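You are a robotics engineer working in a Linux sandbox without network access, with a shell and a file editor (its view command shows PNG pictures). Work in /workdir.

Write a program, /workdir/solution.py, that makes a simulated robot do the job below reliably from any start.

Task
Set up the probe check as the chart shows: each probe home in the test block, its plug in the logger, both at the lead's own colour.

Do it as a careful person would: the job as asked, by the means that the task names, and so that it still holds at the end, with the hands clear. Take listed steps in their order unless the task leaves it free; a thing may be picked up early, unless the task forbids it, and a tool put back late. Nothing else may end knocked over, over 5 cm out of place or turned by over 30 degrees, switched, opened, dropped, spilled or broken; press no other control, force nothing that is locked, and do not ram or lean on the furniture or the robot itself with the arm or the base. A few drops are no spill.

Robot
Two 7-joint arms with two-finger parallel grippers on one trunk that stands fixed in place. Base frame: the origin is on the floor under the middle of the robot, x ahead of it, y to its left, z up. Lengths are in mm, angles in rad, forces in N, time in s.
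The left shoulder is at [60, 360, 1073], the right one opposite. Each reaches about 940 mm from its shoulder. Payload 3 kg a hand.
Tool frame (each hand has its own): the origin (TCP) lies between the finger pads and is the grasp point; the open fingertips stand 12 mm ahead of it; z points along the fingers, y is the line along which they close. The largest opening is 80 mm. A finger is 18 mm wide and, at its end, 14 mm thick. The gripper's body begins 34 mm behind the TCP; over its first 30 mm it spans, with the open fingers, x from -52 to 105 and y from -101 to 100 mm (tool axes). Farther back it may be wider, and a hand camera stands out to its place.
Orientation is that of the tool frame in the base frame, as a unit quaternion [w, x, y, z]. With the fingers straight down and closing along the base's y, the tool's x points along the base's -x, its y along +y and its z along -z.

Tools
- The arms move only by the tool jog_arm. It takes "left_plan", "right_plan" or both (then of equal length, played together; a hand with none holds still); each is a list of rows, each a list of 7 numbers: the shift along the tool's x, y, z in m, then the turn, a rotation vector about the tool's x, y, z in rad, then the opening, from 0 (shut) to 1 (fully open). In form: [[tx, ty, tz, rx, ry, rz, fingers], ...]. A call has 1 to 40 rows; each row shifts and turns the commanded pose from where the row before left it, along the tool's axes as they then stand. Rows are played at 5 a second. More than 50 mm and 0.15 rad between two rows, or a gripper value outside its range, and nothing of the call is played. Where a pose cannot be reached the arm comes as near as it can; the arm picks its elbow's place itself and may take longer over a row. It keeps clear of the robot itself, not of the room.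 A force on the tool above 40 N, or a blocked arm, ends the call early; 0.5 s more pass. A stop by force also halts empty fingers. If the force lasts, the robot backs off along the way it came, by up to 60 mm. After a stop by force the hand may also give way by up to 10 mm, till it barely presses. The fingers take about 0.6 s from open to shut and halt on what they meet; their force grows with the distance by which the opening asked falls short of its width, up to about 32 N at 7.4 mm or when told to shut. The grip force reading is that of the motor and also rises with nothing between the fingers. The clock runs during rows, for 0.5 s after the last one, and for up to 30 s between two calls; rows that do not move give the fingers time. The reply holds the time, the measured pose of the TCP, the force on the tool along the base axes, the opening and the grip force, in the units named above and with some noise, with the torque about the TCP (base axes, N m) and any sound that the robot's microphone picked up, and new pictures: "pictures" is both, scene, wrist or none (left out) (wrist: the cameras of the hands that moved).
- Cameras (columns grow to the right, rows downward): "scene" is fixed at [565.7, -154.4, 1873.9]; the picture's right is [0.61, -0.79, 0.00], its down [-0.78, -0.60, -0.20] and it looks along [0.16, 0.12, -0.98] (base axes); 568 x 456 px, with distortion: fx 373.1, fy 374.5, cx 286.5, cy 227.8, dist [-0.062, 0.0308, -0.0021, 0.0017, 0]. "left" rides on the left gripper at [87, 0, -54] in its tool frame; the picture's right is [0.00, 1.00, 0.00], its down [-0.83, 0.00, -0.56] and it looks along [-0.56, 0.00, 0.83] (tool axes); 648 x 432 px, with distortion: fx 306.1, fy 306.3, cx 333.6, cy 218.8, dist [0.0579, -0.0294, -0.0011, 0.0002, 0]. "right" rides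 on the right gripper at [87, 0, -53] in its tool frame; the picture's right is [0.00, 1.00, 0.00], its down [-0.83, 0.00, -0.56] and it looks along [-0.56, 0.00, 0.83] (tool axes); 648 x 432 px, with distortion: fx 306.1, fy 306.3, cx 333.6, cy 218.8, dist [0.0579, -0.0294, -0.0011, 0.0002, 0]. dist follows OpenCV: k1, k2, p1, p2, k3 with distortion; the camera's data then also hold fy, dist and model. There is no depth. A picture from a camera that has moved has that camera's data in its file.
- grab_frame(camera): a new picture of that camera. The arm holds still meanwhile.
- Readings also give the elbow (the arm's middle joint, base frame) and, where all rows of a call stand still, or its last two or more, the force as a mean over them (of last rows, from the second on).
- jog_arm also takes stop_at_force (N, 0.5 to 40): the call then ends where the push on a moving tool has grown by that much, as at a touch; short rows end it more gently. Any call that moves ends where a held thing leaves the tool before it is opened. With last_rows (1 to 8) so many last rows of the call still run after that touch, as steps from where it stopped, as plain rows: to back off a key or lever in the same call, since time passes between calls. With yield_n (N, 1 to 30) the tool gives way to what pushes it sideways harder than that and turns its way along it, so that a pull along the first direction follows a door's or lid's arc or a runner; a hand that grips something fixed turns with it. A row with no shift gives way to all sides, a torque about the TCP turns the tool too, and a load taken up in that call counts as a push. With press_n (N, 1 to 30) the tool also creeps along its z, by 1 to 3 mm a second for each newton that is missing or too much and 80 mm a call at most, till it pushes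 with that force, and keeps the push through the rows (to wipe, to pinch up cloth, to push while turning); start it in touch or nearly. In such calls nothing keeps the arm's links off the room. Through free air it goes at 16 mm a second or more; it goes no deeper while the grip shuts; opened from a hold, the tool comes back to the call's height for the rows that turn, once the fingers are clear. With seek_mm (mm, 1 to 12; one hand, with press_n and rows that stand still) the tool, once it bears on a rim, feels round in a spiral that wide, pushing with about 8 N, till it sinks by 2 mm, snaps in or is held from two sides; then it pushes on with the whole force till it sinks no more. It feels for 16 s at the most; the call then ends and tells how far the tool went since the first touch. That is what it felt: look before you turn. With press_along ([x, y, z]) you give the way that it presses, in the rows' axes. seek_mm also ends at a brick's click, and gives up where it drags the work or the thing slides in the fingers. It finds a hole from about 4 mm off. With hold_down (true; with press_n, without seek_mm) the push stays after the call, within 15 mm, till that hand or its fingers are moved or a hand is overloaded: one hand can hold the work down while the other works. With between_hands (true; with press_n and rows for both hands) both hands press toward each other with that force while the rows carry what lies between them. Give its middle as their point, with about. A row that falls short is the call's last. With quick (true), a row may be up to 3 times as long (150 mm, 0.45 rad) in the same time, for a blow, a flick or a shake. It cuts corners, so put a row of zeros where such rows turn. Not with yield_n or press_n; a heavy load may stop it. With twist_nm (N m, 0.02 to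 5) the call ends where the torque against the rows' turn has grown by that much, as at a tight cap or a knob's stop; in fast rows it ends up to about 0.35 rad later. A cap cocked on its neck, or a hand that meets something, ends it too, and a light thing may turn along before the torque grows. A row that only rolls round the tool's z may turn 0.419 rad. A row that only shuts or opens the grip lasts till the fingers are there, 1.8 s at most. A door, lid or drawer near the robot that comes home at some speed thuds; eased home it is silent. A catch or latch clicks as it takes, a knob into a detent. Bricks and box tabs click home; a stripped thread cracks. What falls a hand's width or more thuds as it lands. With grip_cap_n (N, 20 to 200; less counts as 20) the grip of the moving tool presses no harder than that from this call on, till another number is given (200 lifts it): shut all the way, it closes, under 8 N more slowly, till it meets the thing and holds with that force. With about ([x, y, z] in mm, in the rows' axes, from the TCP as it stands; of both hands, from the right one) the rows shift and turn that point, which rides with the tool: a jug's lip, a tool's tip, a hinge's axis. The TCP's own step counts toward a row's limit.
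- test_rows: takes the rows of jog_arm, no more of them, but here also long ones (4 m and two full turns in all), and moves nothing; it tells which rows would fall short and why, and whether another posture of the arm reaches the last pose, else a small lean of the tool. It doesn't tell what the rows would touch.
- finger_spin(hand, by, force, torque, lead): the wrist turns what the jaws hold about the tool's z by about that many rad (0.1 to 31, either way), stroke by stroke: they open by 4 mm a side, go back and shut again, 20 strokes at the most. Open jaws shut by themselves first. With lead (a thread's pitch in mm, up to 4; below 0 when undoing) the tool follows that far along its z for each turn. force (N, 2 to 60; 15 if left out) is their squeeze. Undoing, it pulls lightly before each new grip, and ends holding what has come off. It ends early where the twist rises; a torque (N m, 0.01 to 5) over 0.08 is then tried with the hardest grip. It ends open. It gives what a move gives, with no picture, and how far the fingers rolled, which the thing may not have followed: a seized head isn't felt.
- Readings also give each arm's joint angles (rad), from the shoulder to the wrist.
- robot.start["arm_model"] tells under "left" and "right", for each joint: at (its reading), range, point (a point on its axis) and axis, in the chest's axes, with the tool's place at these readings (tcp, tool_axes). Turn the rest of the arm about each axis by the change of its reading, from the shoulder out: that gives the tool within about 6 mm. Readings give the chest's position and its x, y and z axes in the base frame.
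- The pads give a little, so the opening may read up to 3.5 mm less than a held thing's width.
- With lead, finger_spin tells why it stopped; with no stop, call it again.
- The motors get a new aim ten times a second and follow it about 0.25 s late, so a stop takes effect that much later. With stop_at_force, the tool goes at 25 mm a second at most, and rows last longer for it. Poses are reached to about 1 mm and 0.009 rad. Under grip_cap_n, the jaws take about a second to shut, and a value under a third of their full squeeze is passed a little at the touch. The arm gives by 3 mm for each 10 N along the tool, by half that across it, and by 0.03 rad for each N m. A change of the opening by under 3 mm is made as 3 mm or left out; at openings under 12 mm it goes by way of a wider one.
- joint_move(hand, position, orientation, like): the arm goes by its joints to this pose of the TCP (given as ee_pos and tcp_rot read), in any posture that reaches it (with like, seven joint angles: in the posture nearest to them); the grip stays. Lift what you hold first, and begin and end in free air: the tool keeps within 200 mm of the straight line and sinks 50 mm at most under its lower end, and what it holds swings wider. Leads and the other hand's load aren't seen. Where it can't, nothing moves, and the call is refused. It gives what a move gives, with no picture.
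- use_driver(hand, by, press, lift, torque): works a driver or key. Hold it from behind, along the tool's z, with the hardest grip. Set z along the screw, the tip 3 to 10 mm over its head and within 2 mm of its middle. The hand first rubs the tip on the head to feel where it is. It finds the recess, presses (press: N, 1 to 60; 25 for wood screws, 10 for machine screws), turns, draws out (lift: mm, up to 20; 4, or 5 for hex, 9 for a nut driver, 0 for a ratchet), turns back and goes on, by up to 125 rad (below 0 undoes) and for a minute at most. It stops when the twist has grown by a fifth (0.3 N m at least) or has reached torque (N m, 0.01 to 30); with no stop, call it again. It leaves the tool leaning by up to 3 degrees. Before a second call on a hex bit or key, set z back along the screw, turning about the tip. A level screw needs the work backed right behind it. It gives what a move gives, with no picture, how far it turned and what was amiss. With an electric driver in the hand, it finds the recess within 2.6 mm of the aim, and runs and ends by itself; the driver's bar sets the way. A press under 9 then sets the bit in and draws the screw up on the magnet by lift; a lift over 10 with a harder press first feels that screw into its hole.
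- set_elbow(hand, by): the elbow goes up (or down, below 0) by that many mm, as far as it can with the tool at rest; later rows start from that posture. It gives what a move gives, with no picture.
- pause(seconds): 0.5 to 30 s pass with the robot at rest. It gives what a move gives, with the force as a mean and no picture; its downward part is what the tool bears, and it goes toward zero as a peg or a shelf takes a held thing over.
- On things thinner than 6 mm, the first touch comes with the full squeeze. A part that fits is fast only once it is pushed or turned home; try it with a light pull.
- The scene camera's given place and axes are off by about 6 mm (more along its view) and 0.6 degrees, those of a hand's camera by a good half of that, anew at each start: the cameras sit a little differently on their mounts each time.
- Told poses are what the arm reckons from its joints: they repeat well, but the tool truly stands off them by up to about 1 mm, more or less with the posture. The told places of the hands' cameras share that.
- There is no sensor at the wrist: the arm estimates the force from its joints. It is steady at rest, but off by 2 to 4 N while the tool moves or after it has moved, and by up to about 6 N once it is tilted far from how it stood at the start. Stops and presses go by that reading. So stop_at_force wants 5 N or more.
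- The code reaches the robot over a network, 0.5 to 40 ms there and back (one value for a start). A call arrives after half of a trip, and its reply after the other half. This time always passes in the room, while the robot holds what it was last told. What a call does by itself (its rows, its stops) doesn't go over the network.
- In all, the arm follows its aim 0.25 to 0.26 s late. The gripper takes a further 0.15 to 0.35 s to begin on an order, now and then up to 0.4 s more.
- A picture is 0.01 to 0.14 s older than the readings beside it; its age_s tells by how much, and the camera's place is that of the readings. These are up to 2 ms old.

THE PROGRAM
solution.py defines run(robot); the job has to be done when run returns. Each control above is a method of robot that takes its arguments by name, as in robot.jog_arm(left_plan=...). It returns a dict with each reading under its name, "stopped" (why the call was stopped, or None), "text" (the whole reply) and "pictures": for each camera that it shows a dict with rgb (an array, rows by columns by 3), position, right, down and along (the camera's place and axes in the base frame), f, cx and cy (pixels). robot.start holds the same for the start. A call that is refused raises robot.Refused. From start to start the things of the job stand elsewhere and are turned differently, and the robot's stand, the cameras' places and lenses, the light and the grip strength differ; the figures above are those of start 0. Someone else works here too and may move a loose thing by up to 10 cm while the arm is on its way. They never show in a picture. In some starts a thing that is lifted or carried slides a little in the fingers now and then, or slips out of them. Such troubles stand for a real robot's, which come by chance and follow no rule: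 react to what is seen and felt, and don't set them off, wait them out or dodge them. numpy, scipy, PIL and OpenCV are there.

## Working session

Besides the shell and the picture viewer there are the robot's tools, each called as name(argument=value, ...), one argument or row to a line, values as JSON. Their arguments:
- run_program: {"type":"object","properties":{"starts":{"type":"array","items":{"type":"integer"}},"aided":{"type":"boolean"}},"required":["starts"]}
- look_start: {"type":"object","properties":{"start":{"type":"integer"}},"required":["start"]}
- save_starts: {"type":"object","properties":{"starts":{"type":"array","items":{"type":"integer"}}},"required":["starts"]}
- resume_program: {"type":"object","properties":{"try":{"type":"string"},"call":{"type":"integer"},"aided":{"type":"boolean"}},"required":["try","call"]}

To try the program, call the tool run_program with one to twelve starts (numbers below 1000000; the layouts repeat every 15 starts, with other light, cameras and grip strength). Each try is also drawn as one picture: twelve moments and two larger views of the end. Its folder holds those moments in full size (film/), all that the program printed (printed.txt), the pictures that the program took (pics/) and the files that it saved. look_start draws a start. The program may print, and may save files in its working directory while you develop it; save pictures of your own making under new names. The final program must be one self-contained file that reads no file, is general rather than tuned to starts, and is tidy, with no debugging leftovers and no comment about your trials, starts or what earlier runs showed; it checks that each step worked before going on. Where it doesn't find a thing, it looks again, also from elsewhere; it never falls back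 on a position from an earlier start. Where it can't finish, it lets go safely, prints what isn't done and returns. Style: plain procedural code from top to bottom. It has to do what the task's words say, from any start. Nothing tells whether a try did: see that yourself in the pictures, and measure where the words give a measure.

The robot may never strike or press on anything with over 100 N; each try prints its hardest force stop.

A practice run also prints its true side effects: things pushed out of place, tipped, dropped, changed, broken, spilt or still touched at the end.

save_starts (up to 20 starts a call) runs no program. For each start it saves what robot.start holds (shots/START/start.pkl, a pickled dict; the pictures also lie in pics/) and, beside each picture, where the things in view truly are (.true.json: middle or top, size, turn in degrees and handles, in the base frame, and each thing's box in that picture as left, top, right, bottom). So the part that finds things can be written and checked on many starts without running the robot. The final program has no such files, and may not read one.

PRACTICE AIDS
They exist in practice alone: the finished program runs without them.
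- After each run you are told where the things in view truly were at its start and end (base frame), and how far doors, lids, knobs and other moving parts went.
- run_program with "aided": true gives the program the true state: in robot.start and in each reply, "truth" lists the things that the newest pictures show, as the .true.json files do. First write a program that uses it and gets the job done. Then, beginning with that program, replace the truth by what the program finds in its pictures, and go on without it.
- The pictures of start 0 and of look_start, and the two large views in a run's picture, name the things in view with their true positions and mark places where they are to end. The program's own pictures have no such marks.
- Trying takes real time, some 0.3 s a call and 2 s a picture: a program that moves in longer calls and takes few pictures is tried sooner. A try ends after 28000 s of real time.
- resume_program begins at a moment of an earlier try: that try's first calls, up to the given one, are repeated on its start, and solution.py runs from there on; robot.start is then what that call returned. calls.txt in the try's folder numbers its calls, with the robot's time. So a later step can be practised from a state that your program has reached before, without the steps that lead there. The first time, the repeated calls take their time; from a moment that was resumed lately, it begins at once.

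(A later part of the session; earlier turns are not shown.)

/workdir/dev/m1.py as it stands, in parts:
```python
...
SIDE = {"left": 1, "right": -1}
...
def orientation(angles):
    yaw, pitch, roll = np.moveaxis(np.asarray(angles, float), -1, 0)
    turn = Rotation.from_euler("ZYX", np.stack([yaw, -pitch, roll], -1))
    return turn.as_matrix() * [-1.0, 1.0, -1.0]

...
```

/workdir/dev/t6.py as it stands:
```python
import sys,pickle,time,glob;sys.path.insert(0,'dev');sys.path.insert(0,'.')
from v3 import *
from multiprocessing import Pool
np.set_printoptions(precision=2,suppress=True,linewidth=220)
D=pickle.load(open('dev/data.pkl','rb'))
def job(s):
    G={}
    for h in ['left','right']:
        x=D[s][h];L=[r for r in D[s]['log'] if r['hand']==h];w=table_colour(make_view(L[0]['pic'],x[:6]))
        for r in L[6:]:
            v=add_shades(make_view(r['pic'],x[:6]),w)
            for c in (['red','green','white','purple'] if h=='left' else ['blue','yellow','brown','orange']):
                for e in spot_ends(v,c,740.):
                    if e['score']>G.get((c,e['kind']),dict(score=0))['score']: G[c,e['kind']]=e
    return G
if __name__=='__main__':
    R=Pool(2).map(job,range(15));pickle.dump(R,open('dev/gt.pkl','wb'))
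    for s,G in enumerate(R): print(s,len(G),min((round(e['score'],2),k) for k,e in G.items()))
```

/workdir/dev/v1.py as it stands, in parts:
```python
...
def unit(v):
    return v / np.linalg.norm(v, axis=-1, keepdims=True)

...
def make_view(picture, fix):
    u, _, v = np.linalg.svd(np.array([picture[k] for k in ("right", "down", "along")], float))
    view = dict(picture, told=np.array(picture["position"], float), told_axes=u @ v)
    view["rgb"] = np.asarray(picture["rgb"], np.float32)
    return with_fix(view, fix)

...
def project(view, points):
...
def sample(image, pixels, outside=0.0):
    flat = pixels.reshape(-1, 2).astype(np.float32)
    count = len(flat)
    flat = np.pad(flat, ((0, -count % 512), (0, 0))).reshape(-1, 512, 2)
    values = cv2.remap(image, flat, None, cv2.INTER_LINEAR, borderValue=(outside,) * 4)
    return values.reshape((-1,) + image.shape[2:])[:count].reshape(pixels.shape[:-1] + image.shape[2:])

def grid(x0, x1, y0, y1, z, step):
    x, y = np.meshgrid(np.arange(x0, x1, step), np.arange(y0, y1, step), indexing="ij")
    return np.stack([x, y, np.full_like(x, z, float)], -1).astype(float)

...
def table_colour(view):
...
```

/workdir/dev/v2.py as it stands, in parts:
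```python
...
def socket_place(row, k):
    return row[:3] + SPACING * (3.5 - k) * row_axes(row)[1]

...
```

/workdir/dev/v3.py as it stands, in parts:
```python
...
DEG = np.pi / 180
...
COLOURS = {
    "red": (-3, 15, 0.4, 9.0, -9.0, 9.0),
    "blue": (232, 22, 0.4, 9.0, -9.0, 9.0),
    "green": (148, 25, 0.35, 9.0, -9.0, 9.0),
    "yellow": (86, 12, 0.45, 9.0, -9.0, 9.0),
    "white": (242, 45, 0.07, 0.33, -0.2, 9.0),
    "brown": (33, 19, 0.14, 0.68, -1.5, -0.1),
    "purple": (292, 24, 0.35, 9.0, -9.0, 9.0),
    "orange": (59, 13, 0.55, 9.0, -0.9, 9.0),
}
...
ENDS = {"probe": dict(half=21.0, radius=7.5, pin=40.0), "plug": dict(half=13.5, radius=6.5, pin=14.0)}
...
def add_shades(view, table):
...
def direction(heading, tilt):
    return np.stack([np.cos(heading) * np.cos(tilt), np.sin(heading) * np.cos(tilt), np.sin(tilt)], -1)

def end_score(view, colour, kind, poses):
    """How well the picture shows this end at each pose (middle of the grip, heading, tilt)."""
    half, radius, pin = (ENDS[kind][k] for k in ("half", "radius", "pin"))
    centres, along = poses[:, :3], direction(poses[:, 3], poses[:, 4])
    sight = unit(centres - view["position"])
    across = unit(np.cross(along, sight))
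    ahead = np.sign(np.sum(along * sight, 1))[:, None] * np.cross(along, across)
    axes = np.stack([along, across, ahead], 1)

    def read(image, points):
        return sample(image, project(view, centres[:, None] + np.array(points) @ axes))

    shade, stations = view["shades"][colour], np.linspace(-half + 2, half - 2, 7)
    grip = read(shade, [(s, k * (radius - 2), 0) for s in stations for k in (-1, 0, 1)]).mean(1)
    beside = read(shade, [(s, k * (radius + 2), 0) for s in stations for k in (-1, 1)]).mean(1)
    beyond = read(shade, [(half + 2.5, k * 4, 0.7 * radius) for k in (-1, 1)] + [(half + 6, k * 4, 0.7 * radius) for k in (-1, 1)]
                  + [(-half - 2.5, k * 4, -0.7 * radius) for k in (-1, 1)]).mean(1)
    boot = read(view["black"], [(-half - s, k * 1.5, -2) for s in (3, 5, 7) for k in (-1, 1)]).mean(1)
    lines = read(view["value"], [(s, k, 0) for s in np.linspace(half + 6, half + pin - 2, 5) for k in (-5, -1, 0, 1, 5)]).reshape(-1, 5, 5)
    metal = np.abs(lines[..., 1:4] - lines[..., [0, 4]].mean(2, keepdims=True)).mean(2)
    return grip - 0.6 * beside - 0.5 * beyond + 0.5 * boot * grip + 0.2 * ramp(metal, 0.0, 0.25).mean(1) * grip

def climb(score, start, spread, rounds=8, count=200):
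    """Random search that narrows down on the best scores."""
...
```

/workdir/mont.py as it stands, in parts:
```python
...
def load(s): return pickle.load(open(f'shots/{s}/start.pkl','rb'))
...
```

View /workdir/pics/a.png

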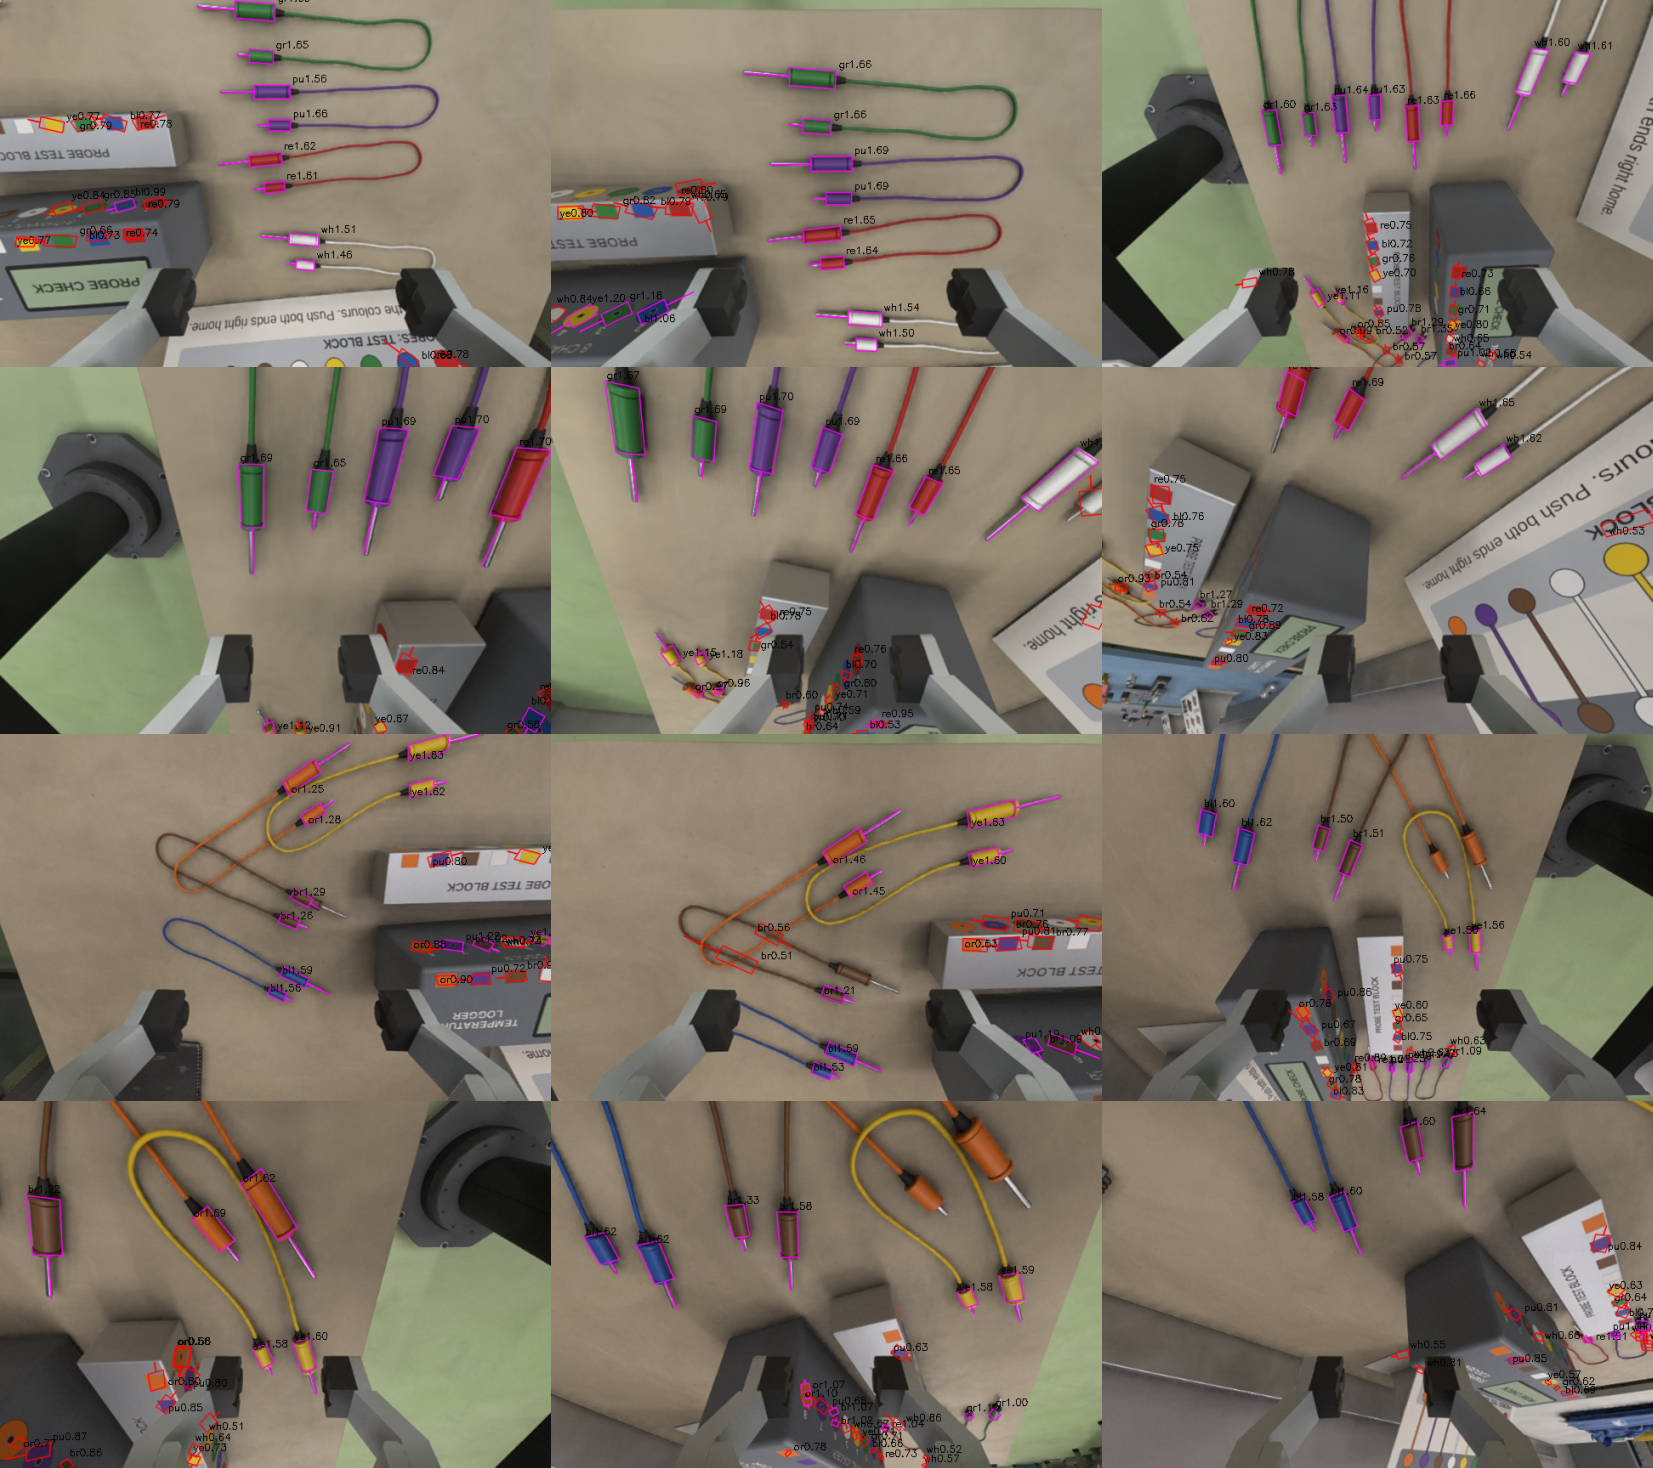

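```bash
cd /workdir && sed -i 's/"orange": (59, 13, 0.55/"orange": (51, 20, 0.45/; s/"brown": (33, 19, 0.14/"brown": (26, 26, 0.12/' dev/v3.py && OMP_NUM_THREADS=1 python dev/t6.py 2>&1 | grep -v -i "warn\|return\|ret =" | tr '\n' ';'; python dev/t7.py 2>&1 | grep -v -i "warn\|return\|ret ="
```

```text
0 16 (1.6, ('blue', 'plug'));1 16 (1.59, ('orange', 'plug'));2 16 (1.53, ('white', 'probe'));3 16 (1.57, ('white', 'plug'));4 16 (1.56, ('white', 'plug'));5 16 (1.58, ('white', 'plug'));6 16 (1.65, ('brown', 'plug'));7 16 (1.62, ('blue', 'plug'));8 16 (1.63, ('purple', 'plug'));9 16 (1.66, ('brown', 'probe'));10 16 (1.66, ('blue', 'probe'));11 16 (1.58, ('yellow', 'plug'));12 16 (1.57, ('brown', 'probe'));13 16 (1.56, ('white', 'plug'));14 16 (1.57, ('white', 'plug'));red 3175 hue [-10.  -9.  -5.   1.   3.] sat [0.76 0.83 1.01 1.23 1.3 ] val [-0.39 -0.27  0.01  0.16  0.25]
nearred 2440 hue [-29. -25. 288. 326. 329.] sat [0.   0.01 0.03 0.05 0.07] val [-0.48 -0.39 -0.21 -0.07 -0.  ]
green 3325 hue [140. 143. 150. 154. 155.] sat [0.52 0.6  0.75 0.91 0.94] val [-0.99 -0.85 -0.4  -0.21 -0.18]
neargreen 2600 hue [-17.  43. 241. 300. 320.] sat [0.   0.   0.02 0.03 0.04] val [-0.8  -0.59 -0.22 -0.01  0.03]
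purple 3450 hue [286. 286. 289. 292. 293.] sat [0.67 0.74 0.85 0.98 1.01] val [-0.83 -0.68 -0.34 -0.13 -0.07]
nearpurple 2760 hue [-25.  14. 272. 314. 326.] sat [0.   0.01 0.03 0.05 0.11] val [-0.64 -0.49 -0.21 -0.05 -0.01]
white 2625 hue [239. 241. 244. 248. 250.] sat [0.1  0.13 0.16 0.18 0.21] val [-0.14 -0.01  0.3   0.42  0.45]
nearwhite 2000 hue [-27. -18.  80. 317. 327.] sat [0.   0.   0.01 0.03 0.04] val [-0.54 -0.4  -0.18  0.01  0.09]
yellow 3425 hue [83. 84. 85. 86. 87.] sat [0.68 0.78 1.06 1.39 1.48] val [-0.24 -0.05  0.26  0.38  0.41]
nearyellow 2720 hue [-27. -17. 174. 315. 327.] sat [0.   0.   0.02 0.04 0.11] val [-0.56 -0.48 -0.23 -0.05  0.01]
brown 3025 hue [-1.  8. 30. 42. 45.] sat [0.15 0.17 0.27 0.37 0.38] val [-0.82 -0.7  -0.41 -0.21 -0.15]
nearbrown 2380 hue [-28. -17. 259. 317. 327.] sat [0.   0.01 0.02 0.03 0.04] val [-0.54 -0.47 -0.26 -0.09  0.02]
orange 3200 hue [33. 36. 50. 58. 60.] sat [0.51 0.56 0.83 1.12 1.18] val [-0.48 -0.27  0.19  0.34  0.37]
nearorange 2520 hue [-28. -23. 273. 323. 328.] sat [0.   0.01 0.02 0.05 0.59] val [-0.67 -0.51 -0.21 -0.    0.05]
blue 2550 hue [230. 231. 236. 240. 242.] sat [0.65 0.7  0.83 0.96 0.99] val [-1.03 -0.74 -0.18  0.02  0.09]
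nearblue 2040 hue [-24.   0. 251. 315. 327.] sat [0.   0.   0.02 0.05 0.08] val [-0.69 -0.51 -0.24  0.04  0.1 ]
```

```bash
cd /workdir && sed -i 's/"orange": (51, 20, 0.45/"orange": (48, 20, 0.45/; s/"brown": (26, 26, 0.12, 0.68, -1.5, -0.1)/"brown": (24, 30, 0.11, 0.56, -1.6, -0.08)/; s/"white": (242, 45, 0.07, 0.33, -0.2,/"white": (243, 30, 0.07, 0.33, -0.25,/; s/"red": (-3, 15, 0.4/"red": (-3, 15, 0.5/; s/"yellow": (86, 12/"yellow": (86, 11/' dev/v3.py && cat > dev/t8.py <<'E'
import sys,pickle,time,glob;sys.path.insert(0,'dev');sys.path.insert(0,'.')
from v3 import *
D=pickle.load(open('dev/data.pkl','rb'));R=pickle.load(open('dev/gt.pkl','rb'))
C={k:[] for k in ENDS}
for s in range(15):
    for h in ['left','right']:
        x=D[s][h];L=[r for r in D[s]['log'] if r['hand']==h];w=table_colour(make_view(L[0]['pic'],x[:6]))
        for r in L[9:]:
            v=make_view(r['pic'],x[:6])
            for c in (['red','green','white','purple'] if h=='left' else ['blue','yellow','brown','orange']):
              for kind in ENDS:
                p=R[s][c,kind]['pose'].copy();a=direction(p[3],0);d=p[:3]-v['position'];p[2]=740+ENDS[kind]['radius']
                uv=project(v,p[:3]+np.array([[-ENDS[kind]['half']-12],[ENDS[kind]['half']+ENDS[kind]['pin']]])*a)
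                if uv.min()<0 or uv[:,0].max()>640 or uv[:,1].max()>310: continue
                C[kind].append((np.linalg.norm(d)+400*abs(unit(d)@a),s,c,p,v,w))
out=[]
for kind in ENDS:
    for _,s,c,p,v,w in sorted(C[kind],key=lambda t:t[0])[:3]:
        add_shades(v,w);p,sc=climb(lambda P:end_score(v,c,kind,P),p,[2,2,0,.05,0])
        a=direction(p[3],0);d=p[:3]-v['position'];ac=unit(np.cross(a,d))
        S,Lt=np.meshgrid(np.arange(-40,70,1/12),np.arange(-11,11,1/12))
        uv=project(v,p[:3]+S[...,None]*a+Lt[...,None]*ac).astype(np.float32)
        im=cv2.remap(np.clip(v['rgb']*1.5,0,255).astype(np.uint8),uv[...,0],uv[...,1],cv2.INTER_LANCZOS4)[:,:,::-1].copy()
        for t in range(-40,70,5): cv2.line(im,((t+40)*12,0),((t+40)*12,12),(0,0,0));cv2.putText(im,str(t),((t+40)*12+2,24),0,.4,(0,0,0))
        for t in range(-10,11): cv2.line(im,(0,(t+11)*12),(14 if t%5==0 else 6,(t+11)*12),(0,0,0))
        out.append(im);print(kind,s,c,np.linalg.norm(d).round(),(unit(d)@a).round(2))
cv2.imwrite('pics/a.png',np.vstack(out))
E
python dev/t8.py 2>&1 | grep -v -i "warn\|return\|ret ="
```

```text
probe 1 yellow 167.0 0.19
probe 10 purple 164.0 0.2
probe 4 purple 169.0 0.21
plug 3 red 196.0 0.06
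plug 11 orange 163.0 0.17
plug 1 yellow 182.0 0.12
```

View /workdir/pics/a.png

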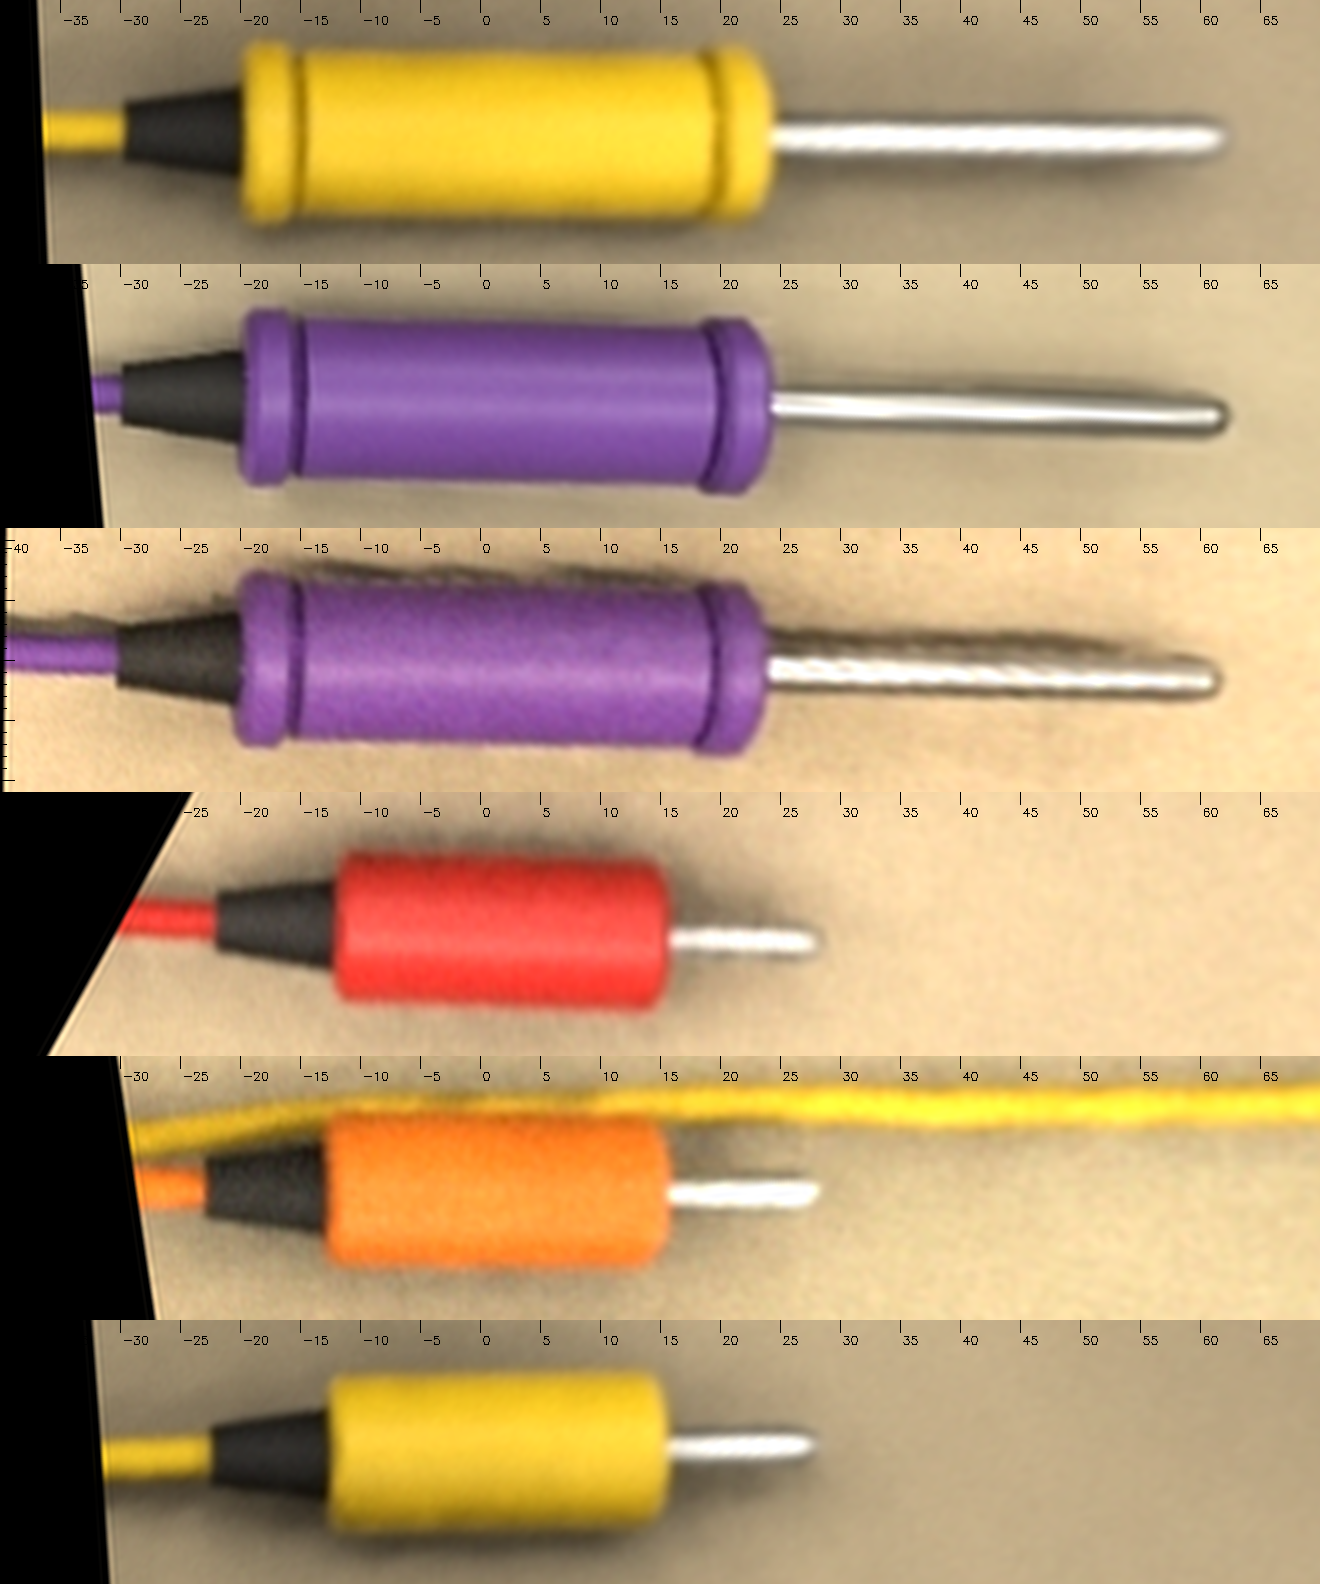

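```bash
cd /workdir && cat > dev/t9.py <<'E'
import sys,pickle,time,glob;sys.path.insert(0,'dev');sys.path.insert(0,'.')
from v3 import *
exec(open('dev/m1.py').read())
np.set_printoptions(precision=0,suppress=True,linewidth=220)
D=pickle.load(open('dev/data.pkl','rb'));R=pickle.load(open('dev/gt.pkl','rb'))
def slack(h,p,a):
    z=orientation(a)[...,2];v=p-207*z-[60,360*SIDE[h],1073];al=np.sum(v*z,-1)
    return 719.4-np.hypot(al,np.sqrt(np.sum(v*v,-1)-al*al)-88)
for s in range(15):
    o=[]
    for h,k in [('left',6),('right',1)]:
        x=D[s][h]
        o.append(np.array([slack(h,socket_place(x[6:10],k)+[-20,0,7],[x[9],12*DEG,0]),slack(h,socket_place(x[10:14],k)+[-17,0,8],[x[13],12*DEG,0]),slack(h,socket_place(x[10:14],k)+[-17,0,8],[x[13],20*DEG,0])]))
    for h,c in [('left','white'),('right','blue')]:
        p=R[s][c,'probe']['pose'];o.append(np.array([*p[:2],p[3]/DEG]))
        o.append(np.array([max(slack(h,p[:3]+[0,0,8],[p[3]+d*SIDE[h]*DEG,t*DEG,r*DEG]) for r in (ro,-ro)) for d,t,ro in [(0,12,0),(0,20,0),(15,20,0),(15,20,5),(30,25,8)]]))
    L=[r for r in D[s]['log'] if r['hand']=='left'];w=table_colour(make_view(L[0]['pic'],D[s]['left'][:6]));v=add_shades(make_view(L[6]['pic'],D[s]['left'][:6]),w)
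    P=grid(880,1200,200,300,740,2);m=cv2.morphologyEx((sample(v['shades']['white'],project(v,P))>.5).astype(np.uint8),cv2.MORPH_OPEN,np.ones((5,25)))
    print(s,*o,'chart',P[m>0][:,0].min() if m.any() else None)
E
python dev/t9.py 2>&1 | grep -v -i "warn\|return\|ret ="
```

```text
0 [88. 27. 45.] [110.  39.  58.] [876. 223. 293.] [-9.  1. 13. 22. 39.] [ 884. -160.   89.] [-40. -36. -21.  -8.  14.] chart 988.0
1 [94. 29. 48.] [94. 37. 55.] [851. 266. 256.] [ -4. -10.   7.  23.  48.] [ 824. -253.   69.] [44. 53. 65. 75. 93.] chart 968.0
2 [89. 29. 47.] [100.  26.  45.] [863. 245. -87.] [-7. -5. 11. 25. 47.] [ 825. -246.   86.] [32. 34. 50. 63. 85.] chart 968.0
3 [148.  81. 101.] [ 34. -46. -29.] [ 818.  379. -110.] [24. 11. 28. 44. 69.] [ 846. -186.  109.] [-13. -19.  -2.  14.  39.] chart 996.0
4 [84. 35. 53.] [114.  31.  50.] [850. 241. -79.] [12. 17. 32. 44. 64.] [ 868. -272.   94.] [-14. -16.   1.  16.  40.] chart 982.0
5 [92. 44. 63.] [104.  20.  38.] [818. 232. -85.] [38. 41. 56. 69. 90.] [ 887. -238.   83.] [-28. -24.  -9.   4.  26.] chart 992.0
6 [43. -8. 10.] [117.  51.  70.] [803. 224. 283.] [ 57.  64.  77.  88. 107.] [ 814. -279.   80.] [ 49.  53.  68.  80. 101.] chart 910.0
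7 [140.  69.  88.] [ 41. -28. -10.] [842. 373. 264.] [10.  4. 21. 36. 61.] [ 856. -145.   63.] [-1. 12. 22. 29. 43.] chart 960.0
8 [73. 27. 46.] [97. 15. 33.] [850. 247. 295.] [21. 31. 43. 52. 68.] [ 840. -220.   83.] [16. 20. 35. 48. 68.] chart 1000.0
9 [119.  41.  60.] [95. 22. 40.] [832. 240. 296.] [38. 49. 61. 69. 85.] [ 861. -264.  101.] [-13. -18.  -1.  15.  40.] chart 970.0
10 [61. 10. 28.] [123.  54.  73.] [814. 176. 290.] [42. 52. 64. 73. 89.] [ 882. -270.   85.] [-21. -19.  -4.  10.  32.] chart 946.0
11 [90. 27. 46.] [100.  27.  47.] [795. 261. 269.] [ 59.  59.  75.  89. 111.] [ 814. -279.   93.] [40. 39. 55. 70. 93.] chart 922.0
12 [63. -7. 12.] [118.  50.  69.] [842. 206. 283.] [17. 24. 38. 49. 67.] [ 881. -297.   57.] [-2. 10. 21. 29. 44.] chart 952.0
13 [ 35. -35. -16.] [162.  78.  97.] [815. 173. 267.] [26. 28. 44. 57. 79.] [ 821. -375.   86.] [38. 36. 53. 67. 91.] chart 968.0
14 [111.  55.  75.] [61. -7. 12.] [841. 284. -88.] [17. 18. 34. 48. 71.] [ 866. -174.   89.] [-20. -17.  -1.  12.  34.] chart 992.0
```

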